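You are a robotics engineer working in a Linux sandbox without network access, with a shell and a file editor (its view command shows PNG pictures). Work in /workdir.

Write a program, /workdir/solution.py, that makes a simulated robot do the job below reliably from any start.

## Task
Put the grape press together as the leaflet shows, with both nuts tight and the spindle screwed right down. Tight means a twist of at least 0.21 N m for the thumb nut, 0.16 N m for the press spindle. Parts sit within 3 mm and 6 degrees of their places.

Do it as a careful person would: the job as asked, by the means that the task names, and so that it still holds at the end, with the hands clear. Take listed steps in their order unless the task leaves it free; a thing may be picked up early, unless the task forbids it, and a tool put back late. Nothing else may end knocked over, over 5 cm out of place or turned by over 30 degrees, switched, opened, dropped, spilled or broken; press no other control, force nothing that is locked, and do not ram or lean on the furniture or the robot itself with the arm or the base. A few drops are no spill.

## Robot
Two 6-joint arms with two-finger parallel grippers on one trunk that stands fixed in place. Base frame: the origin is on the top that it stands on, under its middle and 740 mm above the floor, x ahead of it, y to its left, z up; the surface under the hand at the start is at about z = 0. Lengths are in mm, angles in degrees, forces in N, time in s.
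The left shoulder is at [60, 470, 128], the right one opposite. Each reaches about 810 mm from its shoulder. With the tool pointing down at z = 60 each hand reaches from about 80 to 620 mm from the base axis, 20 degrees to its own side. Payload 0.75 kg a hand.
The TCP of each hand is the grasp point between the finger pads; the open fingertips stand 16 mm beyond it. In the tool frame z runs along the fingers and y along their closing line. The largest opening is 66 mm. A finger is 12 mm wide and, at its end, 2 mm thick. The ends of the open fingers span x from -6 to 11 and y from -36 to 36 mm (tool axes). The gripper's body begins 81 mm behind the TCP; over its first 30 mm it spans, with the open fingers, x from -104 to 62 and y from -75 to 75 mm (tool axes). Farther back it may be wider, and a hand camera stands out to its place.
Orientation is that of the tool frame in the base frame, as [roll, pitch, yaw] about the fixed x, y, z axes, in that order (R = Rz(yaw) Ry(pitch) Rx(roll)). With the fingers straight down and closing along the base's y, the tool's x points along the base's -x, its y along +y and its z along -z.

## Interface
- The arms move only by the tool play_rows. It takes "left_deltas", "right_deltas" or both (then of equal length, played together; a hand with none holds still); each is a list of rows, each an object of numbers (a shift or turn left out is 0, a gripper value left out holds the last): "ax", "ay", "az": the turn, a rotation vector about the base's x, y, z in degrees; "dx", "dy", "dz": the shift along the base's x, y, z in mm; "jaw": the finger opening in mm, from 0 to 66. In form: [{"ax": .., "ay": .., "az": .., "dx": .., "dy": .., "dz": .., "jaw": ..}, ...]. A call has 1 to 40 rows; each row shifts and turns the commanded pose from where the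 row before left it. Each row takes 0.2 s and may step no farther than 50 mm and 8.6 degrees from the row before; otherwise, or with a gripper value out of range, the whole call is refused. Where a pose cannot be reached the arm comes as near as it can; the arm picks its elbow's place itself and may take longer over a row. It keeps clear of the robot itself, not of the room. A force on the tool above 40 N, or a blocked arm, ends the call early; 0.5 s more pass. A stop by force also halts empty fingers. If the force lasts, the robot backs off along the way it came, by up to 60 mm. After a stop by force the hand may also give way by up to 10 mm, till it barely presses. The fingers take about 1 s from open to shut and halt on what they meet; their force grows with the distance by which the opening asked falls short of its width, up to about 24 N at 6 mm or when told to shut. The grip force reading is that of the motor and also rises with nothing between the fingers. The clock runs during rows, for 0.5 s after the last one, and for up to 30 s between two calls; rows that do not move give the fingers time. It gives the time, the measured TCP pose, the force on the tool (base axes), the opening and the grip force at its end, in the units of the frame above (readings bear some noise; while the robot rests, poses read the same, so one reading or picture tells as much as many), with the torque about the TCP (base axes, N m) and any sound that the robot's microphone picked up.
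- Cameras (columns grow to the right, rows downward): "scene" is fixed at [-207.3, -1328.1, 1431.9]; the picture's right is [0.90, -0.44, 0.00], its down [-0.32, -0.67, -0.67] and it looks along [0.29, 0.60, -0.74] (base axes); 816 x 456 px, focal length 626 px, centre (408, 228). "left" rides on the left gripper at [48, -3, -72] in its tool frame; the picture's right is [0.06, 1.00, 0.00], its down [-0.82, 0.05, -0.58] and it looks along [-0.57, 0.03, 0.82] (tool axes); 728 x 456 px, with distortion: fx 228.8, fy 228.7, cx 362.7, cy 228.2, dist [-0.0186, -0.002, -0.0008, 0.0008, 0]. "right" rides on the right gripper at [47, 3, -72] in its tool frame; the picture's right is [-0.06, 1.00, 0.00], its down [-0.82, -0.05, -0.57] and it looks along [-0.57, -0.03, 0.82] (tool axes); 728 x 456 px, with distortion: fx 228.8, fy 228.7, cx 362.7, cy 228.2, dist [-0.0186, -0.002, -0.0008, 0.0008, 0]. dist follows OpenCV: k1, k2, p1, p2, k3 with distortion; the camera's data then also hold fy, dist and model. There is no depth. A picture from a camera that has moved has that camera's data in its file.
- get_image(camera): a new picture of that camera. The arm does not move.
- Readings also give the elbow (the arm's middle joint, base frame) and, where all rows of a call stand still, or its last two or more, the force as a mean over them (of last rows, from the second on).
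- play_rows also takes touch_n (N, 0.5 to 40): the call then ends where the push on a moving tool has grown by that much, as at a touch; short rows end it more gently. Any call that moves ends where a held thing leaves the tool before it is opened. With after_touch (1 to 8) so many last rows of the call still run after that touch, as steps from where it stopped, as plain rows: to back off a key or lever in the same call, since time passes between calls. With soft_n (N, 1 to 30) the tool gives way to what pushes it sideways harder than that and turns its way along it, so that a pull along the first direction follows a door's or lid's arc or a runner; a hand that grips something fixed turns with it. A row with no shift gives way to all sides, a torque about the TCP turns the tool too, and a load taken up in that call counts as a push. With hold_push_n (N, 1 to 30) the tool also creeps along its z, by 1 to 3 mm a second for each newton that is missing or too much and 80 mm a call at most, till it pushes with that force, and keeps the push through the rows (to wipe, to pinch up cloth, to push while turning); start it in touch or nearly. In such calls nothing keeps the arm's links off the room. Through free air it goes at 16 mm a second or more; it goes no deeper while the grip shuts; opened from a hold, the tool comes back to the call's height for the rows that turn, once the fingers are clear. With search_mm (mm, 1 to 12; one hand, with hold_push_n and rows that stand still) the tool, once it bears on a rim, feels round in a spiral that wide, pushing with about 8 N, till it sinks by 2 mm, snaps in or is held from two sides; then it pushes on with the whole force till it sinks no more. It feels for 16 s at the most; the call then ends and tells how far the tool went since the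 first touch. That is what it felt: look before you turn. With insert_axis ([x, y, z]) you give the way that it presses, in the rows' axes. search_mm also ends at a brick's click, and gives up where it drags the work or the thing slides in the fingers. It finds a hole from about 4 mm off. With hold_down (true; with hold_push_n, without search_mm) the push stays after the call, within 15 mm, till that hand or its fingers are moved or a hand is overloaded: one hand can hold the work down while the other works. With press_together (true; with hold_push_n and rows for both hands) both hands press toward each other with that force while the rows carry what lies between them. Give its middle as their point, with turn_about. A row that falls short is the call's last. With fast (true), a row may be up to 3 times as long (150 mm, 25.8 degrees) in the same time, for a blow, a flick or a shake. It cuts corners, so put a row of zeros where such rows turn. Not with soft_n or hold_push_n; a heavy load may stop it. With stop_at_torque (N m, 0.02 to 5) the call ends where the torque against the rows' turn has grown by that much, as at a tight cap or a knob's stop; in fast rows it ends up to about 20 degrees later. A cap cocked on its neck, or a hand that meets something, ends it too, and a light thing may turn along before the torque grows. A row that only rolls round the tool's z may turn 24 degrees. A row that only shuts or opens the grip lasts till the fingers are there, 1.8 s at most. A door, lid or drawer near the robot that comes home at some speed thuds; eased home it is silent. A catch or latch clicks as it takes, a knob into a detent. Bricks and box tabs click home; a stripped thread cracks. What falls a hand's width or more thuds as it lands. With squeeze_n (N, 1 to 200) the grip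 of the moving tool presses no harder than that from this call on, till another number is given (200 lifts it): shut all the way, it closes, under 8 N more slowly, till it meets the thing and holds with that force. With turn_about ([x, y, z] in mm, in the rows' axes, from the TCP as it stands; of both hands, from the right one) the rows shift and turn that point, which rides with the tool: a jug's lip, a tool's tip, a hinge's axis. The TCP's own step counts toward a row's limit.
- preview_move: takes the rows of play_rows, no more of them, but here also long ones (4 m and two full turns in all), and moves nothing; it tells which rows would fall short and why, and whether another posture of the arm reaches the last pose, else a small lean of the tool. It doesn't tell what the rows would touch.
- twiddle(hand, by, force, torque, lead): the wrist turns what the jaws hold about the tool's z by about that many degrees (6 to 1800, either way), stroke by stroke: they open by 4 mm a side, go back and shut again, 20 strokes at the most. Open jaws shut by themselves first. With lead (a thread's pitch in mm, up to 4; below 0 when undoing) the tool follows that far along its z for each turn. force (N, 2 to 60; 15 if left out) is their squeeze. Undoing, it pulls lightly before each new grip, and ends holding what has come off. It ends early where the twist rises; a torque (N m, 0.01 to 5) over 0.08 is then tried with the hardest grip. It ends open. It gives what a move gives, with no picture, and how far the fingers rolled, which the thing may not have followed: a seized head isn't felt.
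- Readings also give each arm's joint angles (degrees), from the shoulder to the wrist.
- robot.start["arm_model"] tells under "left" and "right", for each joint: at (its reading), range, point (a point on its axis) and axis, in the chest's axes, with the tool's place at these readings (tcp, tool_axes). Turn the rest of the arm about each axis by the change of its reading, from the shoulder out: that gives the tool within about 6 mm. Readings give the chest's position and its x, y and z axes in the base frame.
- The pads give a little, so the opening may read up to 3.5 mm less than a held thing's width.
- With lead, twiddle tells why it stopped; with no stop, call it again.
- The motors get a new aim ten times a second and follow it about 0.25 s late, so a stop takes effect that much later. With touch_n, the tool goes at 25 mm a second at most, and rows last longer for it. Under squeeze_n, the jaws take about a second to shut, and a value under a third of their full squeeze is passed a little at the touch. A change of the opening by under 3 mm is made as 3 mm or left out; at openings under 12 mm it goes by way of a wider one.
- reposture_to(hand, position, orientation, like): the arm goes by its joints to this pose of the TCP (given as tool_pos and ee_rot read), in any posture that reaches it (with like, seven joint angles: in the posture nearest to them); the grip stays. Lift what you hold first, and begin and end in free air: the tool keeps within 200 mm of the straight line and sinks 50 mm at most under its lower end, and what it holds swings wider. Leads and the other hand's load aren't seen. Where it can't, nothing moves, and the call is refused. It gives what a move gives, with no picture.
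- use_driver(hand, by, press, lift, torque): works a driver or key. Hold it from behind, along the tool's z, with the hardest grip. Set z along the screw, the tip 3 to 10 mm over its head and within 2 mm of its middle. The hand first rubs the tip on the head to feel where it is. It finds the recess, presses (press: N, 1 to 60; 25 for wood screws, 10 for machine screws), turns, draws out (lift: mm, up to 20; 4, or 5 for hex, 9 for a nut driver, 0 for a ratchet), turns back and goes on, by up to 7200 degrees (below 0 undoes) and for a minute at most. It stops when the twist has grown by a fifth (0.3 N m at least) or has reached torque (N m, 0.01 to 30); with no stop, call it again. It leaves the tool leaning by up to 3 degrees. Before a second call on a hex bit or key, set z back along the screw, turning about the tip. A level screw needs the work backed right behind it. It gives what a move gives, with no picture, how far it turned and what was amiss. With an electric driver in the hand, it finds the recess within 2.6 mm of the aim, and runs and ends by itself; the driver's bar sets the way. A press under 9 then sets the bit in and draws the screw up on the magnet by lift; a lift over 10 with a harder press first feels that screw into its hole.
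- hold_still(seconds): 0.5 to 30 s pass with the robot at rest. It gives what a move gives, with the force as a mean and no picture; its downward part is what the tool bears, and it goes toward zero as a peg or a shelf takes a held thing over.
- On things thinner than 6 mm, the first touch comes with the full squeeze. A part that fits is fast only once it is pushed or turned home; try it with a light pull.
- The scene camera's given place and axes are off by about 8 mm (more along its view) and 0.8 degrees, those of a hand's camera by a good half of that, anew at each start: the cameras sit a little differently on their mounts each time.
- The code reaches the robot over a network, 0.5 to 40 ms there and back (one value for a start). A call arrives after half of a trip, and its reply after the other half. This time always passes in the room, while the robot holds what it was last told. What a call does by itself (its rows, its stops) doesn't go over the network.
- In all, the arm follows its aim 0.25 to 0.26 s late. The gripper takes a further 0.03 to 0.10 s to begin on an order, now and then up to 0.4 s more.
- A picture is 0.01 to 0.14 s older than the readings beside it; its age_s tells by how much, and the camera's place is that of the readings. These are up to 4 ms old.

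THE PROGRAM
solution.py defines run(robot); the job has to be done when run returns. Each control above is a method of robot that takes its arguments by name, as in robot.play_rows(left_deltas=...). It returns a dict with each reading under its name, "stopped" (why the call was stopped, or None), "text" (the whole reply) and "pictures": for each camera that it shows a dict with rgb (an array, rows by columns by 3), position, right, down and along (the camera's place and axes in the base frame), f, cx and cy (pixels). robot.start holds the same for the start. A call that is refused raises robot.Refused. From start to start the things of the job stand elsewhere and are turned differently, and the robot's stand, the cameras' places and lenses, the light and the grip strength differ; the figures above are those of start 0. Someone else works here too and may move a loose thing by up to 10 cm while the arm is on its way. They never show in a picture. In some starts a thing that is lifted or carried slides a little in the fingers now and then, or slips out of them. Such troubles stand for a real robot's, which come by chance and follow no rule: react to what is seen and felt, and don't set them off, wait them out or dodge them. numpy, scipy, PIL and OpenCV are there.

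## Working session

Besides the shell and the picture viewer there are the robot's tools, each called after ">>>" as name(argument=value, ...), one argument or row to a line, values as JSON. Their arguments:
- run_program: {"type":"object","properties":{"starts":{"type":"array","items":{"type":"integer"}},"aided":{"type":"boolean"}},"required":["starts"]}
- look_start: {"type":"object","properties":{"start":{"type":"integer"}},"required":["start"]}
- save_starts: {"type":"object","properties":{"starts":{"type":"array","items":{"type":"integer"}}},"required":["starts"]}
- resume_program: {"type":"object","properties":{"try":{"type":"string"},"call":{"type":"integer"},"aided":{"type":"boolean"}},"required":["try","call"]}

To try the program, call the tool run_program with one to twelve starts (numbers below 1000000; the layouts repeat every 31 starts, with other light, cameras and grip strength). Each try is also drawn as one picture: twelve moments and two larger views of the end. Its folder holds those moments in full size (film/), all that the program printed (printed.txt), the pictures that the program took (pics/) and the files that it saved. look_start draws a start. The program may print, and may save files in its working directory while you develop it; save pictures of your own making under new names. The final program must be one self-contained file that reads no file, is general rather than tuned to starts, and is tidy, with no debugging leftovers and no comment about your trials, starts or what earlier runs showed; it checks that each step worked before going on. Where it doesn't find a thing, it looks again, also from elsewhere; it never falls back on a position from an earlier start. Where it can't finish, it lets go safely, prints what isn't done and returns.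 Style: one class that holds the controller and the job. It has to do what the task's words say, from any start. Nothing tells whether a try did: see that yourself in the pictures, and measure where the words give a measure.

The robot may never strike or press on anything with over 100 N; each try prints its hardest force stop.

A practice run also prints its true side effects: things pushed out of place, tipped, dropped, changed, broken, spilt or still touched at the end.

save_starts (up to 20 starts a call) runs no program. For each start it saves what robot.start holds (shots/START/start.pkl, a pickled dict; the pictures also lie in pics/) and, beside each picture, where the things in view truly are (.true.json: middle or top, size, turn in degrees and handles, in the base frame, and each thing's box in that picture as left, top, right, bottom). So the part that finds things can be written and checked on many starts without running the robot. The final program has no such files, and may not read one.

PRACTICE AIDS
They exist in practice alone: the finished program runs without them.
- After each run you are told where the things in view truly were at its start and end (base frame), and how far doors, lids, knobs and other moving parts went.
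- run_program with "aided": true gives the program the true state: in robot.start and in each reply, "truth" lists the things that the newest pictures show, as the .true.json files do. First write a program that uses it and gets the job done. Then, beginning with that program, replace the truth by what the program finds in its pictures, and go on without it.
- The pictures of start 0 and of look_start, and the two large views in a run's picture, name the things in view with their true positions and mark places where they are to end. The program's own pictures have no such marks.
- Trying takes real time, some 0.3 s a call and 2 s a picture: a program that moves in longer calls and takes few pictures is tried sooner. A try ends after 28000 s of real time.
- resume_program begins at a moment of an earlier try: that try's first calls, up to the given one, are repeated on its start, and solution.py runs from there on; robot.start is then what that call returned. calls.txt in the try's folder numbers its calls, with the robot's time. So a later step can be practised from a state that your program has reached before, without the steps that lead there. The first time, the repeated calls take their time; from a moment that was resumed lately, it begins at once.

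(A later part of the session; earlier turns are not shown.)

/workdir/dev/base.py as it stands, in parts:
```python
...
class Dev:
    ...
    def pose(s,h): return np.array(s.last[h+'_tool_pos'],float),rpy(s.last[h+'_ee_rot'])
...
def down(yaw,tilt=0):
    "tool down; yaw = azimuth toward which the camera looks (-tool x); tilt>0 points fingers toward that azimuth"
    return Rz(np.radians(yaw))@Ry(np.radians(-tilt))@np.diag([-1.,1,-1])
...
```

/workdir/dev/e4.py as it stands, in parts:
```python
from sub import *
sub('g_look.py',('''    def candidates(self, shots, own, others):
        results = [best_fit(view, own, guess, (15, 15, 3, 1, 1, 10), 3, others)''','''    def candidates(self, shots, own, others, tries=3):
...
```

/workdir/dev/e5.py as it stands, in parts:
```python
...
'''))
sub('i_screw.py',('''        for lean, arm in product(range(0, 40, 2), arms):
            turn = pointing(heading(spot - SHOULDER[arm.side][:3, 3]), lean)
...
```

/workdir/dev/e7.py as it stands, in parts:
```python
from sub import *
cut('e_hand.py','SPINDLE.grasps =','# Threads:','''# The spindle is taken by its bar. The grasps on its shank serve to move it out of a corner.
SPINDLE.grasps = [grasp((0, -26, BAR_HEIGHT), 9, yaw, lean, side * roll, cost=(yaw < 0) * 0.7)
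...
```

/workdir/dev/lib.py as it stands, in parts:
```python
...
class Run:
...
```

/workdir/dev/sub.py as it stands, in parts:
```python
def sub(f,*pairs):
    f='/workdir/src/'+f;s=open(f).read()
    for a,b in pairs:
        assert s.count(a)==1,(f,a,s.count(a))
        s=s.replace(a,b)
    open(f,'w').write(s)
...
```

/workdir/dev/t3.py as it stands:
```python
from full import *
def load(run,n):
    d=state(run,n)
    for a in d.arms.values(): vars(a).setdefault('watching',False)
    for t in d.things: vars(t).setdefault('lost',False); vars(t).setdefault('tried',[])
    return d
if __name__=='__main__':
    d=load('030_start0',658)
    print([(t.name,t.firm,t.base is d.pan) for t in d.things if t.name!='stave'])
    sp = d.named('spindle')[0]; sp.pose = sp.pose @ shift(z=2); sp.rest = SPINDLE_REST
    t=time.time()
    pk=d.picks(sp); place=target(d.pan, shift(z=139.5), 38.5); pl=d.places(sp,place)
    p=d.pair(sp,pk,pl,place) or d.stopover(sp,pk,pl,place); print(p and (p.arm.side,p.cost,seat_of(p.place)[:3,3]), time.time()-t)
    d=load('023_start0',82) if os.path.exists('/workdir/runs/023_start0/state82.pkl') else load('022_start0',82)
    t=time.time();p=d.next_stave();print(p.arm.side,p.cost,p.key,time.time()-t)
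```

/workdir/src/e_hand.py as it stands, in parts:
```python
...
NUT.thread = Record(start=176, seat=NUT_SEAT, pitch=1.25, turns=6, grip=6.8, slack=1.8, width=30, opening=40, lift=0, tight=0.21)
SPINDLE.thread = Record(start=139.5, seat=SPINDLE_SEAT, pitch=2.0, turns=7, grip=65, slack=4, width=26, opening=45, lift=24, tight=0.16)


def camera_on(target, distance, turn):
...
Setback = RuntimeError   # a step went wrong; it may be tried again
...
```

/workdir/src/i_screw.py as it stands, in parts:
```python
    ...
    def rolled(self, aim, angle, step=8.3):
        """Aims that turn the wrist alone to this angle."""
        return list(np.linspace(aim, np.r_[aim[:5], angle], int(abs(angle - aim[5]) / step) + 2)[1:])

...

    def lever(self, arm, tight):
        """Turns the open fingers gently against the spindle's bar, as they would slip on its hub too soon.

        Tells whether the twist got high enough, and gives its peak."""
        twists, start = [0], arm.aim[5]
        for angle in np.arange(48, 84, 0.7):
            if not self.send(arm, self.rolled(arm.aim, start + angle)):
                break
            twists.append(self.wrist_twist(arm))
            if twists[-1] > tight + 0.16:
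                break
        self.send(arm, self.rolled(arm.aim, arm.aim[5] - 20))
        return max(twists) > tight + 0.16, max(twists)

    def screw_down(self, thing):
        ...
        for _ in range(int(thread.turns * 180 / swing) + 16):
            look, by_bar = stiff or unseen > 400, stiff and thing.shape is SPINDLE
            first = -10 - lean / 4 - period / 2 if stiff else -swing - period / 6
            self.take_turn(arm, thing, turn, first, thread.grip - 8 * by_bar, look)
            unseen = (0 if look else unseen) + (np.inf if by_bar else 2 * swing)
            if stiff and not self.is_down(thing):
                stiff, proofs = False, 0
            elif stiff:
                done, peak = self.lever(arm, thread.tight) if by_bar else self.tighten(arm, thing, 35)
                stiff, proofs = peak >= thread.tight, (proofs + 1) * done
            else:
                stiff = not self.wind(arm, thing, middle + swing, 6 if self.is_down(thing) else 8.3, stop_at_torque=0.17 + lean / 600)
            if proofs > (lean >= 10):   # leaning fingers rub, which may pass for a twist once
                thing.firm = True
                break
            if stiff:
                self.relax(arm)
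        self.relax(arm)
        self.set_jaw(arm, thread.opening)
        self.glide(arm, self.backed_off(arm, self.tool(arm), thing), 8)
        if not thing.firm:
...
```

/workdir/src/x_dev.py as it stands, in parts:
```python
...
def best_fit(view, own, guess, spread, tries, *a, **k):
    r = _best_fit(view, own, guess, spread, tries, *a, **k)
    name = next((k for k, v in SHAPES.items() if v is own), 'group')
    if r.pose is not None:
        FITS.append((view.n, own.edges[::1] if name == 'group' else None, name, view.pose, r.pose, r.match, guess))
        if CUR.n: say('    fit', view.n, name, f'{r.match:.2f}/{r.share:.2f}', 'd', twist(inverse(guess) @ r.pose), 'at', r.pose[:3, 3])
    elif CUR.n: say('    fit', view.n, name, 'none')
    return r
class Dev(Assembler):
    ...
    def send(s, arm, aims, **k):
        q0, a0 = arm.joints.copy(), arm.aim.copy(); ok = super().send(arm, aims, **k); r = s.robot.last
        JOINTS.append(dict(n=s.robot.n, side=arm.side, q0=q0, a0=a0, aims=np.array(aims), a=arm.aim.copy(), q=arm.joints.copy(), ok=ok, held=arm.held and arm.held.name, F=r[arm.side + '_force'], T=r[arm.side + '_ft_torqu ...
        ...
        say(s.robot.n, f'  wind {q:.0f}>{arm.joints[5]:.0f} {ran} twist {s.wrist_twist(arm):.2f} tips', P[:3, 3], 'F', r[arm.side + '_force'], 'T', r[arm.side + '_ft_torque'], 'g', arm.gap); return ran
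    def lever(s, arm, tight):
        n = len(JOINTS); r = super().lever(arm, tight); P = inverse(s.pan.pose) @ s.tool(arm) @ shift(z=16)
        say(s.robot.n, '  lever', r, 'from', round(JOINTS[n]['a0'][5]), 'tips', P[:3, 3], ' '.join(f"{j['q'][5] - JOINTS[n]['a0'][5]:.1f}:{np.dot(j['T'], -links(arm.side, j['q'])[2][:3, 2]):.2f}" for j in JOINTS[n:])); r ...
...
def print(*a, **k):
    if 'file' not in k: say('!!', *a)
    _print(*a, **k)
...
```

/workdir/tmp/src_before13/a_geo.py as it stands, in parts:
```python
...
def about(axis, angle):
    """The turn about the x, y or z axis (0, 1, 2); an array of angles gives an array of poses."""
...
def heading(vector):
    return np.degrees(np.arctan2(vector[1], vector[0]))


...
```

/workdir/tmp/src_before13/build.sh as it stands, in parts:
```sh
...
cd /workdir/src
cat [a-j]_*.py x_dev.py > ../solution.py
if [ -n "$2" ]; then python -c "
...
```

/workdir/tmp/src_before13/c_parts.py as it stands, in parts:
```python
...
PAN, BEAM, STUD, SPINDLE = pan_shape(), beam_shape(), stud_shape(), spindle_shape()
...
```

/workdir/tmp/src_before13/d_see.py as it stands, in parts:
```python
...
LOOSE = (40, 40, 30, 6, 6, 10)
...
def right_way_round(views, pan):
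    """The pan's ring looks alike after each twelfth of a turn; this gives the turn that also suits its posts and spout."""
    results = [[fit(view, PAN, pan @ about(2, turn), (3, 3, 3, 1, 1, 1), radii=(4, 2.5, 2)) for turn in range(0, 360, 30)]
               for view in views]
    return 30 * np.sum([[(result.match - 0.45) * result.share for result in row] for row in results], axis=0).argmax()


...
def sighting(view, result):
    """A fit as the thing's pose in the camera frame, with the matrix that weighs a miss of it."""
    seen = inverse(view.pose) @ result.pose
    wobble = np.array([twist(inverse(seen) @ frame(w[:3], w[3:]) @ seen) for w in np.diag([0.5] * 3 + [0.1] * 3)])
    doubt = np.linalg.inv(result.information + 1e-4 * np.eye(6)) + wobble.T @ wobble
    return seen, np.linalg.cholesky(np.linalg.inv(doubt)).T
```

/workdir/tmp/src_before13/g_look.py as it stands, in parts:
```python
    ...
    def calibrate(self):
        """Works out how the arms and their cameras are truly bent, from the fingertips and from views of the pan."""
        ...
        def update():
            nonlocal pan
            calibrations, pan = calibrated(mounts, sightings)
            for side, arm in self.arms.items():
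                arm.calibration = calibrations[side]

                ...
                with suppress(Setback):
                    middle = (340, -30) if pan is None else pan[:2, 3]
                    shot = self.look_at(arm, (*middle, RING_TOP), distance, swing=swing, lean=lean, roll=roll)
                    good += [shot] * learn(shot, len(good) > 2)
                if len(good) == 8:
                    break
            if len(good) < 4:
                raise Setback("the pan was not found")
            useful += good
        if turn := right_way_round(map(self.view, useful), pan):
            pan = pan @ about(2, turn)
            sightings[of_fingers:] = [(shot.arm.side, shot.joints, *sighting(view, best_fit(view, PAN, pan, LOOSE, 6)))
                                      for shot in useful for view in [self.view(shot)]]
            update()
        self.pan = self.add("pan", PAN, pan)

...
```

>>> run_program(
  starts=[4,41,12],
  aided=true,
)

```text
start 4: the program ran to its end; ended at 869 s after 472 calls; force stops 0; side effects: none; picture: runs/048_start4/film.png
truly, at the start (base frame, mm): grape press pan middle [389.0, -6.0, 94.0], turned -11.0 degrees; drain board middle [549.0, -232.0, 17.0], turned -100.0 degrees; oak stave middle [278.0, 266.0, 51.0], turned -90.0 degrees; oak stave middle [278.0, 220.0, 51.0], turned -90.0 degrees; oak stave middle [278.0, 174.0, 51.0], turned -90.0 degrees; oak stave middle [332.0, 266.0, 51.0], turned -90.0 degrees; oak stave middle [332.0, 220.0, 51.0], turned -90.0 degrees; oak stave middle [332.0, 174.0, 51.0], turned -90.0 degrees; oak stave middle [301.0, -194.0, 51.0], turned -87.0 degrees; oak stave middle [303.0, -240.0, 51.0], turned -87.0 degrees; oak stave middle [306.0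, -286.0, 51.0], turned -87.0 degrees; oak stave middle [355.0, -191.0, 51.0], turned -87.0 degrees; oak stave middle [357.0, -237.0, 51.0], turned -87.0 degrees; oak stave middle [360.0, -283.0, 51.0], turned -87.0 degrees; basket hoop middle [464.0, 243.0, 9.0], turned -81.0 degrees; pressing plate middle [549.0, -417.0, 43.0], turned -111.0 degrees
truly, at the end (base frame, mm): grape press pan middle [390.0, -6.0, 94.0], turned -12.0 degrees; drain board middle [549.0, -232.0, 17.0], turned -100.0 degrees; oak stave middle [278.0, 266.0, 51.0], turned -90.0 degrees; oak stave middle [278.0, 220.0, 51.0], turned -90.0 degrees; oak stave middle [278.0, 174.0, 51.0], turned -90.0 degrees; oak stave middle [332.0, 266.0, 51.0], turned -90.0 degrees; oak stave middle [332.0, 220.0, 51.0], turned -90.0 degrees; oak stave middle [332.0, 174.0, 51.0], turned -90.0 degrees; oak stave middle [301.0, -194.0, 51.0], turned -87.0 degrees; oak stave middle [303.0, -240.0, 51.0], turned -87.0 degrees; oak stave middle [306.0, -286.0, 51.0], turned -87.0 degrees; oak stave middle [355.0, -191.0, 51.0], turned -87.0 degrees; oak stave middle [357.0, -237.0, 51.0], turned -87.0 degrees; oak stave middle [360.0, -283.0, 51.0], turned -87.0 degrees; basket hoop middle [464.0, 243.0, 9.0], turned -81.0 degrees; pressing plate middle [549.0, -417.0, 43.0], turned -111.0 degrees
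Setback: the pan was not found.
Setback: the fingers did not get round the spindle.

start 41: the program ran to its end; ended at 721 s after 412 calls; force stops 0; side effects: none; picture: runs/048_start41/film.png
truly, at the start (base frame, mm): grape press pan middle [374.0, 39.0, 94.0], turned -90.0 degrees; drain board middle [435.0, -186.0, 17.0], turned -118.0 degrees; oak stave middle [114.0, 288.0, 51.0], turned -99.0 degrees; oak stave middle [107.0, 242.0, 51.0], turned -99.0 degrees; oak stave middle [101.0, 197.0, 51.0], turned -99.0 degrees; oak stave middle [168.0, 280.0, 51.0], turned -99.0 degrees; oak stave middle [161.0, 234.0, 51.0], turned -99.0 degrees; oak stave middle [154.0, 189.0, 51.0], turned -99.0 degrees; oak stave middle [239.0, -139.0, 51.0], turned -119.0 degrees; oak stave middle [216.0, -179.0, 51.0], turned -119.0 degrees; oak stave middle [194.0, -219.0, 51.0], turned -119.0 degrees; oak stave middle [286.0, -165.0, 51.0], turned -119.0 degrees; oak stave middle [263.0, -205.0, 51.0], turned -119.0 degrees; oak stave middle [241.0, -246.0, 51.0], turned -119.0 degrees; basket hoop middle [425.0, 290.0, 9.0], turned -90.0 degrees; pressing plate middle [405.0, -386.0, 43.0], turned -15.0 degrees
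truly, at the end (base frame, mm): grape press pan middle [374.0, 36.0, 94.0], turned -89.0 degrees; drain board middle [435.0, -186.0, 17.0], turned -118.0 degrees; oak stave middle [114.0, 288.0, 51.0], turned -99.0 degrees; oak stave middle [107.0, 242.0, 51.0], turned -99.0 degrees; oak stave middle [101.0, 197.0, 51.0], turned -99.0 degrees; oak stave middle [168.0, 280.0, 51.0], turned -99.0 degrees; oak stave middle [161.0, 234.0, 51.0], turned -99.0 degrees; oak stave middle [154.0, 189.0, 51.0], turned -99.0 degrees; oak stave middle [239.0, -139.0, 51.0], turned -119.0 degrees; oak stave middle [216.0, -179.0, 51.0], turned -119.0 degrees; oak stave middle [194.0, -219.0, 51.0], turned -119.0 degrees; oak stave middle [286.0, -165.0, 51.0], turned -119.0 degrees; oak stave middle [263.0, -205.0, 51.0], turned -119.0 degrees; oak stave middle [241.0, -246.0, 51.0], turned -119.0 degrees; basket hoop middle [425.0, 290.0, 9.0], turned -90.0 degrees; pressing plate middle [345.0, -329.0, 43.0], turned -15.0 degrees

start 12: the program ran to its end; ended at 775 s after 438 calls; force stops 0; side effects: none; picture: runs/048_start12/film.png
truly, at the start (base frame, mm): grape press pan middle [340.0, -76.0, 94.0], turned -5.0 degrees; drain board middle [364.0, -360.0, 17.0], turned 109.0 degrees; oak stave middle [174.0, 215.0, 51.0], turned -93.0 degrees; oak stave middle [172.0, 169.0, 51.0], turned -93.0 degrees; oak stave middle [170.0, 123.0, 51.0], turned -93.0 degrees; oak stave middle [228.0, 213.0, 51.0], turned -93.0 degrees; oak stave middle [226.0, 167.0, 51.0], turned -93.0 degrees; oak stave middle [224.0, 121.0, 51.0], turned -93.0 degrees; oak stave middle [161.0, -269.0, 51.0], turned -79.0 degrees; oak stave middle [169.0,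 -315.0, 51.0], turned -79.0 degrees; oak stave middle [178.0, -360.0, 51.0], turned -79.0 degrees; oak stave middle [214.0, -259.0, 51.0], turned -79.0 degrees; oak stave middle [223.0, -305.0, 51.0], turned -79.0 degrees; oak stave middle [231.0, -350.0, 51.0], turned -79.0 degrees; basket hoop middle [420.0, 195.0, 9.0], turned -102.0 degrees; pressing plate middle [520.0, -512.0, 43.0], turned 85.0 degrees
truly, at the end (base frame, mm): grape press pan middle [338.0, -74.0, 94.0], turned -6.0 degrees; drain board middle [364.0, -360.0, 17.0], turned 109.0 degrees; oak stave middle [174.0, 215.0, 51.0], turned -93.0 degrees; oak stave middle [172.0, 169.0, 51.0], turned -93.0 degrees; oak stave middle [170.0, 123.0, 51.0], turned -93.0 degrees; oak stave middle [228.0, 213.0, 51.0], turned -93.0 degrees; oak stave middle [226.0, 167.0, 51.0], turned -93.0 degrees; oak stave middle [224.0, 121.0, 51.0], turned -93.0 degrees; oak stave middle [161.0, -269.0, 51.0], turned -79.0 degrees; oak stave middle [169.0, -315.0, 51.0], turned -79.0 degrees; oak stave middle [178.0, -360.0, 51.0], turned -79.0 degrees; oak stave middle [214.0, -259.0, 51.0], turned -79.0 degrees; oak stave middle [223.0, -305.0, 51.0], turned -79.0 degrees; oak stave middle [231.0, -350.0, 51.0], turned -79.0 degrees; basket hoop middle [420.0, 195.0, 9.0], turned -102.0 degrees; pressing plate middle [520.0, -512.0, 43.0], turned 85.0 degrees
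Setback: the fingers did not get round the beam.
Setback: the spindle did not come free.
```

```bash
cd /workdir/dev; for s in 4 41 12; do echo "#### $s"; ./lg 048_start$s "== on spindle" 700 | grep -v "truth" | grep -v "wind .* True" | cut -c1-620; done; grep -il "crack" ../runs/048*/*.txt
```

```text
#### 4
== on spindle call 232 t=464 cpu=139
232 stance left 18
240   gauge [  0.    0.  138.8] change [ 0.8 -0.2 -0.5 -1. ]
251   gauge [  0.    0.  135.5] change [  0.9  -2.3  -0.2 -14.5]
263   gauge [  0.    0.  132.7] change [ -0.3  -0.5   0.  -21.5]
274   gauge [  0.   -0.  130.4] change [ -0.1  -0.6   0.6 -14.6]
283 play_rows stopped in row 30 (left hand): the torque grew by the amount asked; the commanded pose is  | stopped in row 30 (left hand): the torque grew by the amount asked; the commanded pose is now the measured one
283   wind -96>68 False twist -0.10 tips [  1.7   2.6 196.7] F [-5, 7.5, 0.5] T [0.02, -0.11, -0.07] g 29.0
286   gauge [  0.   -0.  127.7] change [-0.3 -0.8  0.3 -6.6]
!! Setback: the fingers did not get round the spindle.
298 RECOVER
== trouble call 298 t=704 cpu=144
== recovered call 301 t=707 cpu=144
== on spindle call 301 t=707 cpu=144
301 stance left 16
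302 reposture_to  | 
307   gauge [  0.   -0.  127.8] change [ 0.7  0.7  0.3 -0.8]
309   gauge [ -0.   -0.  128.3] change [-0.9  1.2  1.   0.6]
333   lever (np.True_, np.float64(0.39638888464914845)) from -104 tips [  2.3   1.1 186.8] 47.4:0.14 47.9:0.11 48.8:0.10 49.5:0.19 50.1:0.17 50.7:0.15 51.4:0.15 51.9:0.23 52.5:0.21 53.5:0.24 54.1:0.28 54.7:0.26 55.3:0.28 55.9:0.27 56.7:0.23 57.3:0.26 57.9:0.28 58.6:0.25 59.2:0.28 60.2:0.31 60.6:0.29 61.3:0.40 43.1:-0.00
336   gauge [ -0.   -0.  128.6] change [ 0.2  0.1  0.1 -3.8]
363   lever (np.True_, np.float64(0.349035507804457)) from -102 tips [  1.5   2.7 188.4] 46.8:0.22 47.8:0.12 49.1:0.09 49.6:0.10 50.3:0.13 50.8:0.14 51.7:0.12 52.5:0.10 53.0:0.08 53.4:0.15 54.1:0.16 55.0:0.14 55.5:0.17 56.0:0.20 57.0:0.22 57.4:0.25 58.4:0.20 59.0:0.20 59.5:0.20 60.5:0.22 61.1:0.22 61.6:0.28 61.9:0.35 43.6:-0.03
== spindle call 365 t=770 cpu=147
367 stance left 16
369   gauge [ -0.   -0.  128.4] change [-0.1 -0.2 -0.1 -0.2]
402   lever (np.True_, np.float64(0.5093429817289464)) from -102 tips [  2.6   2.  187.8] 47.2:0.10 48.1:0.06 48.8:0.11 49.6:0.14 50.2:0.10 50.8:0.15 51.5:0.16 52.2:0.13 52.7:0.19 53.5:0.16 53.9:0.19 54.6:0.23 55.1:0.27 55.8:0.30 56.9:0.20 57.5:0.20 58.0:0.28 58.3:0.32 59.4:0.27 59.7:0.33 60.5:0.31 61.1:0.35 61.8:0.38 62.5:0.39 63.1:0.34 63.6:0.38 64.7:0.35 65.3:0.34 66.0:0.38 66.6:0.36 67.1:0.51 49.3:0.02
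405   gauge [ -0.  -0. 128.] change [ 0.  -0.2 -0.2 -7.6]
433   lever (np.True_, np.float64(0.7940994494429728)) from -94 tips [  2.8   2.8 190.5] 47.0:0.19 48.2:0.10 49.1:0.07 49.6:0.08 50.1:0.13 51.0:0.11 51.7:0.13 52.2:0.14 52.7:0.22 53.4:0.15 54.2:0.24 55.0:0.09 55.6:0.20 55.9:0.23 56.5:0.28 57.1:0.34 58.1:0.32 58.4:0.34 59.3:0.35 59.9:0.27 60.3:0.47 60.5:0.47 61.1:0.54 61.5:0.62 61.7:0.79 44.9:-0.01
436   gauge [ -0.   -0.  128.4] change [-0.2  0.9  0.4 -0.1]
464   lever (np.True_, np.float64(1.1689677301859183)) from -94 tips [  1.5   2.3 189.1] 47.4:0.09 48.2:0.07 48.7:0.13 49.2:0.10 49.9:0.14 50.6:0.17 51.4:0.19 52.3:0.14 53.0:0.15 53.6:0.16 54.2:0.19 54.8:0.16 55.7:0.15 56.4:0.20 57.0:0.15 57.9:0.13 58.1:0.23 58.6:0.28 58.8:0.39 59.2:0.51 59.5:0.65 59.8:0.77 60.0:0.79 60.3:0.96 60.7:1.04 61.1:1.17 45.7:-0.04
467   gauge [ -0.   -0.  128.4] change [ 0.1 -0.2 -0.  -0.1]
== end call 472 t=869 cpu=150
#### 41
== on spindle call 168 t=320 cpu=79
168 stance left 12
178   gauge [  0.    0.  137.5] change [-0.2 -0.2 -0.8  0.2]
191   gauge [  0.    0.  135.8] change [-0.3  0.4  0.2 -9. ]
201   gauge [  0.    0.  133.4] change [  0.3  -0.7   0.4 -11.3]
212   gauge [  0.    0.  130.6] change [  1.2  -0.5   0.4 -12.1]
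223   gauge [  0.   0. 128.] change [  1.2   0.1   0.  -10.8]
226 play_rows stopped in row 10 (left hand): the torque grew by the amount asked; the commanded pose is  | stopped in row 10 (left hand): the torque grew by the amount asked; the commanded pose is now the measured one
226   wind -82>-36 False twist -0.22 tips [  0.8  -0.5 195. ] F [0.5, 0.8, 0.5] T [0.3, -0.01, -0.18] g 27.6
229   gauge [  0.    0.  127.2] change [ 0.9 -0.2 -0.9 -2.9]
259   lever (np.True_, np.float64(0.32562456850590743)) from -31 tips [  1.6   0.9 197.7] 48.0:0.01 48.5:0.03 49.6:-0.00 50.1:0.02 50.8:0.03 51.5:0.01 52.2:0.02 53.0:0.06 53.5:0.05 54.2:0.06 55.0:-0.00 55.8:0.01 56.2:0.13 57.0:0.05 57.8:0.09 58.3:0.09 59.2:0.05 59.4:0.11 60.2:0.07 60.9:0.14 61.7:0.13 62.5:0.13 62.8:0.25 63.2:0.28 63.9:0.33 45.6:-0.03
262   gauge [  0.    0.  126.6] change [-0.3  0.2 -0.4  0.2]
289   lever (np.True_, np.float64(0.3276283923221136)) from -32 tips [  1.9   0.1 190.5] 48.1:0.00 48.6:0.02 49.6:0.04 50.0:0.00 51.2:0.04 51.7:0.05 52.2:0.03 52.9:-0.01 53.9:0.04 54.3:0.02 55.3:0.03 55.8:0.02 56.6:0.04 56.9:0.04 58.0:0.11 58.5:0.10 59.1:0.12 59.9:0.11 60.6:0.13 60.9:0.09 61.4:0.16 61.6:0.33 43.5:-0.00
== spindle call 291 t=608 cpu=84
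293 stance left 10
295   gauge [  0.    0.  126.6] change [-0.3 -0.1  0.4  0. ]
334   lever (np.True_, np.float64(0.6231632636716262)) from -33 tips [  1.1   1.5 192.9] 48.0:0.02 48.7:0.04 49.2:0.02 50.2:0.03 50.8:0.05 51.5:0.02 52.5:0.05 53.0:0.03 53.6:0.04 54.6:0.05 54.9:0.02 55.8:0.05 56.4:0.04 57.0:0.10 57.7:0.09 58.7:0.04 58.9:0.09 59.5:0.08 60.3:0.07 61.2:0.13 61.4:0.13 62.2:0.13 62.9:0.22 63.2:0.33 63.8:0.31 64.5:0.35 65.1:0.33 65.8:0.33 66.3:0.36 67.4:0.31 67.9:0.33 68.6:0.36 69.1:0.35 69.9:0.38 70.6:0.32 71.1:0.45 71.2:0.62 54.0:0.01
337   gauge [  0.    0.  126.4] change [ 0.2 -0.1 -0.2 -7.7]
369   lever (np.True_, np.float64(0.8194446854801519)) from -25 tips [  1.6   0.4 194.8] 47.7:0.01 48.5:-0.01 49.4:-0.00 49.8:0.00 50.9:0.00 51.2:0.04 52.1:0.01 52.9:0.02 53.4:0.02 54.2:0.01 54.6:0.04 55.6:0.04 56.0:0.01 57.0:0.01 57.5:0.08 58.3:0.05 58.8:0.05 59.8:0.09 60.2:0.08 60.9:0.03 61.7:0.13 62.1:0.10 62.7:0.18 62.9:0.23 63.2:0.39 63.5:0.57 63.8:0.69 64.0:0.82 47.6:-0.05
372   gauge [  0.    0.  126.3] change [ 0.1  0.1 -0.2  0.6]
403   lever (np.True_, np.float64(1.1128791804533997)) from -25 tips [  1.6  -0.  187.7] 47.5:0.02 48.5:0.01 49.1:0.00 49.9:0.04 50.4:0.00 51.4:0.01 51.9:0.03 52.5:0.01 53.5:0.05 53.9:0.00 55.0:-0.00 55.4:0.03 56.3:0.08 57.0:0.07 57.6:0.08 58.3:0.06 58.9:0.07 59.2:0.11 60.3:0.08 61.2:0.13 61.3:0.16 61.4:0.44 61.4:0.53 61.5:0.69 61.5:0.78 61.6:1.11 46.2:-0.04
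406   gauge [  0.    0.  126.4] change [ 0.   0.   0.2 -0.1]
409 reposture_to  | 
== end call 412 t=721 cpu=88
#### 12
== on spindle call 246 t=455 cpu=96
246 stance right 2
254   gauge [  0.    0.  139.7] change [-0.8  1.1  0.   2.6]
266   gauge [  0.    0.  135.6] change [ 0.8  1.4 -1.7 -1.2]
276   gauge [  0.    0.  133.4] change [-1.2  0.5  1.1 -5.9]
286   gauge [  0.    0.  132.1] change [ 0.1 -0.6  1.9 -2.1]
297   gauge [  0.   -0.  128.1] change [ 1.1 -1.1 -0.6 -1.3]
299 play_rows stopped in row 15 (right hand): the torque grew by the amount asked; the commanded pose is | stopped in row 15 (right hand): the torque grew by the amount asked; the commanded pose is now the measured one
299   wind -88>-12 False twist -0.26 tips [  0.5   0.1 190.7] F [-1.3, -1.2, 0.3] T [-0.02, 0.03, -0.26] g 25.9
302   gauge [  0.   -0.  128.9] change [-0.2  0.6  0.2  0. ]
336   lever (np.True_, np.float64(0.32201212673167473)) from -13 tips [  1.3   1.8 185.1] 47.7:0.00 48.4:0.03 49.2:-0.03 50.1:-0.00 50.7:0.03 51.1:0.02 52.0:0.01 52.7:0.02 53.6:0.07 53.9:0.04 54.7:0.03 55.6:0.02 55.9:0.10 56.6:0.08 57.3:0.10 58.0:0.09 58.8:0.07 59.2:0.16 59.4:0.20 59.9:0.22 60.9:0.25 61.8:0.25 62.4:0.25 63.0:0.29 63.6:0.30 64.0:0.29 64.9:0.28 65.6:0.30 66.1:0.29 66.9:0.32 48.9:-0.02
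== spindle call 338 t=681 cpu=100
340 stance right 2
342   gauge [  0.   -0.  127.9] change [ 0.   0.1 -0.4 -7.5]
374   lever (np.True_, np.float64(0.5323638539486837)) from -4 tips [  1.9   0.9 184.5] 47.3:0.04 48.0:0.03 48.9:0.00 49.9:0.02 50.3:0.05 51.1:0.03 52.1:0.01 52.3:0.00 53.2:0.02 54.0:0.01 54.3:0.03 55.0:0.07 55.8:0.11 56.6:0.05 57.4:0.11 57.5:0.22 57.7:0.26 58.4:0.31 59.3:0.34 59.7:0.32 60.5:0.36 61.1:0.34 61.8:0.38 62.6:0.33 63.3:0.37 64.2:0.36 64.5:0.36 65.2:0.29 65.7:0.38 65.8:0.53 48.6:-0.04
377   gauge [  0.   -0.  127.9] change [ 0.2  0.1  0.2 -7.1]
402   lever (np.True_, np.float64(0.7444494095526988)) from 1 tips [  3.3   3.5 184.1] 47.7:0.02 48.4:0.02 49.4:0.00 49.7:0.00 50.5:0.02 51.3:-0.02 52.0:0.03 52.5:0.01 53.5:0.01 53.8:0.04 54.8:0.04 55.5:0.04 56.4:-0.02 57.0:-0.01 57.8:0.02 58.1:0.04 58.8:0.06 59.1:0.20 59.4:0.32 59.6:0.46 59.7:0.62 59.9:0.74 42.8:-0.05
405   gauge [  0.    0.  128.2] change [-0.1  0.2  0.2  0.1]
429   lever (np.True_, np.float64(1.1252916638696906)) from 2 tips [  1.1   0.4 183.6] 47.6:0.04 48.6:0.03 49.3:0.03 49.7:0.02 50.7:-0.00 51.6:0.02 51.9:0.03 52.7:0.03 53.4:0.05 53.6:0.01 54.7:0.05 55.5:0.07 56.0:0.02 56.8:0.06 57.2:0.10 58.1:0.12 58.2:0.33 58.3:0.47 58.3:0.57 58.3:0.66 58.4:0.93 58.4:1.13 43.0:0.00
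432   gauge [  0.    0.  128.1] change [ 0.1 -0.1 -0.3 -0.1]
435 reposture_to  | 
== end call 438 t=775 cpu=103
```

```bash
cd /workdir/dev; python - <<'EOF'
from sub import *
sub('i_screw.py',
('''    def lever(self, arm, tight):
        """Turns the open fingers gently against the spindle's bar, as they would slip on its hub too soon.

        Tells whether the twist got high enough, and gives its peak."""''',
'''    def lever(self, arm):
        """Turns the open fingers gently against the spindle's bar, as they would slip on its hub before it is right down.

        Tells whether it came to its stop, and gives the twist's peak."""'''),
('''            if twists[-1] > tight + 0.16:
                break
        self.send(arm, self.rolled(arm.aim, arm.aim[5] - 20))
        return max(twists) > tight + 0.16, max(twists)''','''            if twists[-1] > STOP_TWIST:
                break
        self.send(arm, self.rolled(arm.aim, arm.aim[5] - 20))
        return max(twists) > STOP_TWIST, max(twists)'''),
('self.lever(arm, thread.tight) if','self.lever(arm) if'),
('if proofs > (lean >= 10):   #','if proofs > (lean >= 10 and not by_bar):   #'))
sub('e_hand.py',('''opening=45, lift=24, tight=0.16)
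''','''opening=45, lift=24, tight=0.16)
STOP_TWIST = 0.48   # more than it takes to run the spindle right down
'''))
sub('x_dev.py',('def lever(s, arm, tight):','def lever(s, arm):'),('super().lever(arm, tight)','super().lever(arm)'))
EOF
head -12 ../runs/048_start4/log.txt | cut -c1-200; python - <<'EOF'
from lib import *
for r in ('048_start4','047_start4'):
    R=Run(r); by={}
    for f in R.fits:
        if f[0]<90 and f[2]=='PAN': by.setdefault(f[0],[]).append((round(f[5],2),f[4][:3,3].round(),round(heading(f[4][:,0]))))
    for n,v in by.items(): print(r,n,R.meta[n]['side'],max(v,key=lambda x:x[0]),len(v))
EOF
```

```text
1 reposture_to  | 
3 reposture_to  | 
!! Setback: the pan was not found.
65 RECOVER
== trouble call 65 t=146 cpu=57
== recovered call 66 t=146 cpu=57
67 reposture_to  | 
69 reposture_to  | 
== stock call 148 t=333 cpu=128
148 pick beam left at [453.1 418.   -0.1] w 32 tilt 20 cost 2.3 to [394.    6.4 150. ]
    fit 151 group 0.90/0.80 d [-0.6  0.4  0.3  0.1  0.6 -0. ] at [452.5 418.4   0.3]
    fit 154 BEAM 0.91/0.80 d [ 0.8 -0.2 -0.9  0.   0.   0.1] at [453.3 418.2  -0.6]
048_start4 26 left (np.float64(0.67), array([370.,   9.,   0.]), -95) 3
048_start4 28 left (np.float64(0.63), array([402.,  25.,  -2.]), -94) 1
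048_start4 30 left (np.float64(0.67), array([405.,  19.,   0.]), -99) 1
048_start4 32 left (np.float64(0.63), array([406.,  15.,   2.]), -98) 1
048_start4 34 left (np.float64(0.71), array([407.,  17.,   1.]), -98) 1
048_start4 36 left (np.float64(0.77), array([404.,  16.,  -0.]), -99) 1
048_start4 38 left (np.float64(0.69), array([404.,  16.,   0.]), -99) 1
048_start4 40 left (np.float64(0.66), array([405.,  17.,   1.]), -99) 1
048_start4 43 right (np.float64(0.49), array([383.,   6.,   1.]), -97) 1
048_start4 45 right (np.float64(0.41), array([384.,   2.,  -4.]), -97) 1
048_start4 47 right (np.float64(0.54), array([383.,   6.,   0.]), -100) 1
048_start4 49 right (np.float64(0.4), array([384.,   7.,  -1.]), -97) 1
048_start4 51 right (np.float64(0.49), array([382.,   9.,   7.]), -100) 1
048_start4 53 right (np.float64(0.45), array([383.,   6.,   1.]), -99) 1
048_start4 55 right (np.float64(0.47), array([383.,   6.,   1.]), -99) 1
048_start4 57 right (np.float64(0.51), array([383.,   9.,   3.]), -99) 1
048_start4 59 right (np.float64(0.46), array([384.,   5.,  -2.]), -99) 1
048_start4 61 right (np.float64(0.4), array([383.,   7.,   1.]), -99) 1
048_start4 63 right (np.float64(0.48), array([383.,   7.,   0.]), -98) 1
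048_start4 65 right (np.float64(0.48), array([381.,   8.,  -1.]), -98) 1
047_start4 26 left (np.float64(0.81), array([396.,   9.,  -0.]), -10) 4
047_start4 28 left (np.float64(0.73), array([396.,   8.,   0.]), -10) 2
047_start4 30 left (np.float64(0.86), array([396.,   8.,  -0.]), -10) 2
047_start4 32 left (np.float64(0.77), array([396.,   8.,  -0.]), -10) 2
047_start4 34 left (np.float64(0.83), array([397.,   8.,  -0.]), -10) 2
047_start4 36 left (np.float64(0.84), array([397.,   8.,   0.]), -10) 2
047_start4 38 left (np.float64(0.81), array([396.,   8.,  -0.]), -10) 2
047_start4 40 left (np.float64(0.81), array([397.,   8.,   1.]), -10) 2
047_start4 43 right (np.float64(0.82), array([396.,   8.,  -0.]), -10) 2
047_start4 45 right (np.float64(0.74), array([396.,   9.,   0.]), -11) 2
047_start4 47 right (np.float64(0.84), array([397.,   8.,  -1.]), -10) 2
047_start4 49 right (np.float64(0.74), array([397.,   8.,  -0.]), -11) 2
047_start4 51 right (np.float64(0.8), array([396.,   9.,  -1.]), -10) 2
047_start4 53 right (np.float64(0.85), array([396.,   9.,   0.]), -10) 2
047_start4 55 right (np.float64(0.8), array([397.,   8.,  -0.]), -10) 2
047_start4 57 right (np.float64(0.79), array([397.,   8.,  -0.]), -10) 2
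```

```bash
cd /workdir/src; sed -n '/^def likely_places/,$p' d_see.py | head -175
```

```text
def likely_places(view, own, count, others=()):
    """Poses on the table at which the shape's patch of colour and its outline best match the picture."""
    tint, height, patch = own.patch
    plan = plan_view(view, height, others)
    if plan is None:
        return []

    def mean(layer, weights, total=None):
        weights = (weights / (total or weights.sum())).astype(np.float32)
        return cv2.filter2D((layer * plan["seen"]).astype(np.float32), -1, weights, borderType=cv2.BORDER_CONSTANT)

    reach = int(max(length(pose[:2, 3]) + length(half[:2]) for pose, half, _ in patch) / PLAN_STEP) + 8
    grid = np.mgrid[-reach:reach + 1, -reach:reach + 1, 0:1].reshape(3, -1).T * PLAN_STEP
    yaws = np.arange(-own.period / 2, own.period / 2, 180 / reach) if own.period else [0.0]
    scores = []
    for yaw in yaws:
        figure, body = (gaps(carry(shift(z=z) @ about(2, -yaw), grid), solids).reshape(2 * reach + 1, -1)
                        for z, solids in ((0, patch), (height - 2, own.solids)))
        inner, outer, rim = figure < -1, (figure > 3) & (figure < 13), grain(np.clip(0.5 - body / PLAN_STEP, 0, 1))
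        seen = mean(1, inner)
        score = mean(plan[tint], inner) - 0.5 * mean(plan[tint if tint in ("dark", "pale") else "coloured"], outer)
        score += sum(mean(part(plan["grain"]), part(rim), np.abs(rim).sum()) for part in (np.real, np.imag))
        scores.append(score / np.maximum(seen, 0.8) * (seen > 0.4) * (mean(plan[tint], inner) > 0.3))
    scores, places = np.array(scores), []
    while len(places) < count and scores.max() > 0.7:
        turn, row, column = np.unravel_index(scores.argmax(), scores.shape)
        spot = plan["spots"][row, column]
        place = shift(*spot) @ about(2, yaws[turn])
        places += [place] * fits_in(own, place, others)
        alike = np.abs(wrapped(np.subtract(yaws, yaws[turn]), own.period or 360)) < 40
        scores[alike[:, None, None] & (length(plan["spots"] - spot) < 20)] = 0
    return places


def left_edge(views):
    """The y of the table's left edge, the longest line along x out there; 0 if none shows."""
    lines, seen = np.zeros((2, PLAN.shape[1]))
    for plan in filter(None, (plan_view(view, 0, ROBOT) for view in views)):
        first = np.searchsorted(PLAN[0, :, 1], plan["spots"][0, 0, 1])
        columns, plain = slice(first, first + plan["seen"].shape[1]), 1 - cv2.dilate(plan["red"], np.ones((7, 7)))
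        lines[columns] += (plan["grain"].real * plan["seen"] * plain).sum(0)
        seen[columns] += plan["seen"].sum(0)
    shares = lines / (seen + 30) * (PLAN[0, :, 1] > 500)
    return PLAN[0, shares.argmax(), 1] * (shares.max() > 0.2)


def edge_distances(view, known):
    """For each of eight directions, each pixel's distance from an edge that the known shape does not explain."""
    image, explained = cv2.GaussianBlur(view.image, (0, 0), 0.8), np.zeros(view.free.shape, np.uint8)
    for pixel in project(view, visible_edges(known, view.eye)[:, :3]):
        cv2.circle(explained, pixel.round().astype(int).tolist(), 2, 1, -1)
    edges, angle = (cv2.Canny(image.astype(np.uint8), 16, 32) > 0) & view.free & (explained == 0), np.angle(grain(image))
    return np.array([cv2.distanceTransform(1 - np.uint8(edges & (np.cos(angle - way * np.pi / 4) > 0.8)), cv2.DIST_L2, 3)
                     for way in range(8)])


def fallen(own, last, solids, random, count=40000):
    """Poses in which a shape may have come down from its last one: straight below, or any way up on what is around."""
    body = random.choice(skin(own.solids)[:, :3], 60)
    grid = np.mgrid[-270:270:3, -270:270:3, 0:1].reshape(3, -1).T + last[:3, 3] * (1, 1, 0)
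    skyline = np.zeros(len(grid))
    for pose, half, bore in solids:
        under = gaps(grid + (0, 0, pose[2, 3]), [(pose, half, bore)]) < -2
        skyline = np.maximum(skyline, under * (pose[2, 3] + np.abs(pose[2, :3]) @ half))
    poses = np.tile(np.eye(4), (count, 1, 1))
    poses[:, :3, :3] = Rotation.from_quat(random.normal(size=(count, 4))).as_matrix()
    poses[:, :2, 3] = last[:2, 3] + random.normal(size=(count, 2)) * 55 - carry(poses, body).mean(1)[:, :2]
    points = carry(poses, body)
    cells = np.clip((points[..., :2] - grid[0, :2]) / 3 + 0.5, 0, 179).astype(int) @ (180, 1)
    poses[:, 2, 3] = (skyline[cells] - points[..., 2]).max(1)
    return np.vstack([poses, [shift(z=-drop) @ last for drop in range(0, 150, 2)]])


def climb(views, edges, poses, random, freedom=(1, 1, 1, 1.4, 1.4, 1.4)):
    """Shifts the best of many poses till these edges meet those of the views; gives a few that differ."""
    centre = shift(*edges[:, :3].mean(0))

    def scores(trials, blur):
        total = 0
        for view in views:
            pixels = project(view, carry(trials, edges[:, :3]))
            x, y = np.moveaxis(project(view, carry(trials, edges[:, :3] + edges[:, 3:])) - pixels, -1, 0)
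            way = np.round(np.arctan2(x, -y) * 8 / np.pi).astype(int) % 8
            total += np.exp(-view.distances[(way, *cell(view, pixels))] / blur).mean(-1)
        return total

    for count, blur in ((500, 9), (300, 7), (200, 5), (140, 4), (100, 3), (80, 2.5), (60, 2), (60, 1.5)):
        poses = poses[np.argsort(-scores(poses, blur))[:count]]
        steps = [frame(step[:3], step[3:]) for step in random.normal(size=(24, 6)) * freedom * np.linspace(0, 0.8 * blur, 24)[:, None]]
        trials = poses[:, None] @ centre @ steps @ inverse(centre)
        poses = trials[np.arange(count), scores(trials, blur).argmax(1)]
    chosen = []
    for pose in poses[np.argsort(-scores(poses, blur))]:
        if all(length((pose @ centre - other @ centre)[:3, 3]) > 8 for other in chosen):
            chosen.append(pose)
    return chosen[:6]


def best_fit(view, own, guess, spread, tries, others=(), pivot=np.eye(4), enough=0.72):
    """Fits from the guess and from poses scattered round it; gives the best match.

    spread is a twist in the frame pivot, which is given in the shape's frame."""
    own, guess = joined([(own, inverse(pivot))]), guess @ pivot
    random, best = np.random.default_rng(0), NO_FIT
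    for attempt in range(tries):
        offset = random.normal(size=6) * np.minimum(spread, (5, 5, 5, 3, 3, 3)) * min(attempt / 3, 1)
        result = fit(view, own, guess, spread, others, start=guess @ frame(offset[:3], offset[3:]))
        best = max(best, result, key=merit)
        if best.match > enough:
            break
    if best is not NO_FIT:
        best.pose = best.pose @ inverse(pivot)
    return best


def merit(result):
    return result.match * min(result.share / 0.5, 1)


def doubt_at(pose, result):
    """The covariance of a fit, as that of a twist in the frame of this pose."""
    relative = inverse(pose) @ result.frame
    levers = np.array([twist(relative @ frame(step[:3], step[3:]) @ inverse(relative)) for step in 0.01 * np.eye(6)]) / 0.01
    return levers.T @ result.doubt @ levers + np.diag(np.square([0.1] * 3 + [0.05] * 3))


def fused(part, base, part_again, base_again, eye):
    """The poses of a part and its base from one view, bettered by how the two stand to each other in a second view.

    The second view is from the eye, and farther off: it tells little about the part's turn and distance."""
    news = twist(inverse(part.pose) @ base.pose @ inverse(base_again.pose) @ part_again.pose)
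    doubts = [doubt_at(part.pose, part), doubt_at(part.pose, base)]
    ray = np.r_[carry(inverse(part_again.pose), eye), 0, 0, 0] / 40
    vague = np.outer(ray, ray) + np.diag(np.square([0.4] * 3 + [4] * 3))
    weighed = np.linalg.solve(sum(doubts) + doubt_at(part_again.pose, part_again) + doubt_at(part_again.pose, base_again) + vague, news)
    own, other = (part.pose @ frame(step[:3], step[3:]) for step in (doubts[0] @ weighed, -doubts[1] @ weighed))
    return own, other @ inverse(part.pose) @ base.pose


def right_way_round(views, pan):
    """The pan's ring looks alike after each twelfth of a turn; this gives the turn that also suits its posts and spout."""
    results = [[fit(view, PAN, pan @ about(2, turn), (3, 3, 3, 1, 1, 1), radii=(4, 2.5, 2)) for turn in range(0, 360, 30)]
               for view in views]
    return 30 * np.sum([[(result.match - 0.45) * result.share for result in row] for row in results], axis=0).argmax()


def bar_turn(view, pose):
    """The turn about its axis at which the spindle's bar looks brightest and its knobs darkest; None if no turn stands out."""
    turns = np.arange(-90, 90, 2)
    spots = [(x, side * y, BAR_HEIGHT) for y, x, side in product((22, 28, 34, 45, 48, 51), (-2, 2), (-1, 1))]
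    pixels = project(view, carry(pose @ about(2, turns), spots))
    colour, seen = np.log(sample(view.image, pixels) + 8), in_sight(view, pixels)
    bar = (colour.min(2) * seen)[:, :12].sum(1) / seen[:, :12].sum(1).clip(1)
    knobs = ((colour.max(2) * seen)[:, 12:].sum(1) + 5) / (seen[:, 12:].sum(1) + 1)
    contrast = sum(np.roll(bar - knobs, k) for k in range(-2, 3)) / 5
    return turns[contrast.argmax()] if contrast.max() > 0.3 else None


def sighting(view, result):
    """A fit as the thing's pose in the camera frame, with the matrix that weighs a miss of it."""
    seen = inverse(view.pose) @ result.pose
    wobble = np.array([twist(inverse(seen) @ frame(w[:3], w[3:]) @ seen) for w in np.diag([0.5] * 3 + [0.1] * 3)])
    doubt = np.linalg.inv(result.information + 1e-4 * np.eye(6)) + wobble.T @ wobble
    return seen, np.linalg.cholesky(np.linalg.inv(doubt)).T
```

```bash
cd /workdir/dev; python - <<'EOF'
from sub import *
sub('g_look.py',('''            useful += good
        if turn := right_way_round(map(self.view, useful), pan):
            pan = pan @ about(2, turn)
            sightings[of_fingers:] = [(shot.arm.side, shot.joints, *sighting(view, best_fit(view, PAN, pan, LOOSE, 6)))
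                                      for shot in useful for view in [self.view(shot)]]
            update()
''','''            useful += good
            if turn := right_way_round(map(self.view, useful), pan):
                pan = pan @ about(2, turn)
                sightings[of_fingers:] = [(shot.arm.side, shot.joints, *sighting(view, best_fit(view, PAN, pan, LOOSE, 20)))
                                          for shot in useful for view in [self.view(shot)]]
                update()
'''))
EOF
cat > t52.py <<'EOF'
from t3 import *
run=sys.argv[1]; R=Run(run); d=load(run,int(sys.argv[2]))
def shot(n):
    m=R.meta[n]; return Record(arm=d.arms[m['side']],picture=dict(m['pic'],rgb=cv2.imread(f'{R.dir}/v{n}.png')[...,::-1]),joints=m['joints'],gap=m['gap'])
ns=sorted(n for n in R.meta if n<=65)
for a in d.arms.values():
    a.calibration=np.zeros(21); a.shots=[shot(n) for n in ns if n<25 and R.meta[n]['side']==a.side]; a.queue=[shot(n) for n in ns if n>=25 and R.meta[n]['side']==a.side]
def look(arm,*a,**k):
    if not arm.queue: raise Setback('x')
    return arm.queue.pop(0)
d.look_at=look; d.things=[]
t=time.time(); d.calibrate(); print(d.pan.pose[:3,3],heading(d.pan.pose[:,0]),time.time()-t,[len(a.queue) for a in d.arms.values()])
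for a in d.arms.values(): print(a.calibration)
for r,n in (('048_start4',148),('047_start4',79)):
    e=load(r,n); print(e.pan.pose[:3,3]); [print(a.calibration) for a in e.arms.values()]
EOF
OMP_NUM_THREADS=1 python t52.py 048_start4 65
```

```text
[393.65   6.     0.  ] -10.690456309773039 37.53583788871765 [0, 2]
[-1.5   0.57 -0.81  4.08 -0.29  6.06 -0.    0.    0.   -0.   -0.    0.   -0.04 -1.29  0.35 -4.57 -4.    6.3   0.14  0.08  0.24]
[ 0.8   0.74 -0.59 -2.31 -0.42 -2.52  0.    0.    0.    0.   -0.    0.    0.04  1.29  1.03  4.59  1.8  12.86  0.25 -0.03 -0.08]
[394.02   6.43   0.  ]
[-1.49  0.57 -0.87  4.03 -0.27  6.14 -0.    0.    0.   -0.   -0.    0.   -0.05 -1.13  0.15 -4.73 -4.22  6.31  0.15  0.1   0.26]
[ 0.72  0.76 -0.62 -2.18 -0.5  -2.58  0.    0.    0.    0.   -0.   -0.    0.05  1.13  0.98  4.69  1.62 12.79  0.24 -0.04 -0.08]
[393.7    5.43   0.  ]
[-1.52  0.64 -0.89  4.06 -0.3   6.15 -0.    0.    0.   -0.   -0.    0.   -0.06 -1.43  0.38 -4.6  -4.    6.26  0.15  0.08  0.24]
[ 0.61  0.47 -0.14 -2.05 -0.66 -2.73  0.    0.    0.   -0.   -0.   -0.    0.06  1.43  1.24  4.71  1.92 12.93  0.26 -0.06 -0.08]
```

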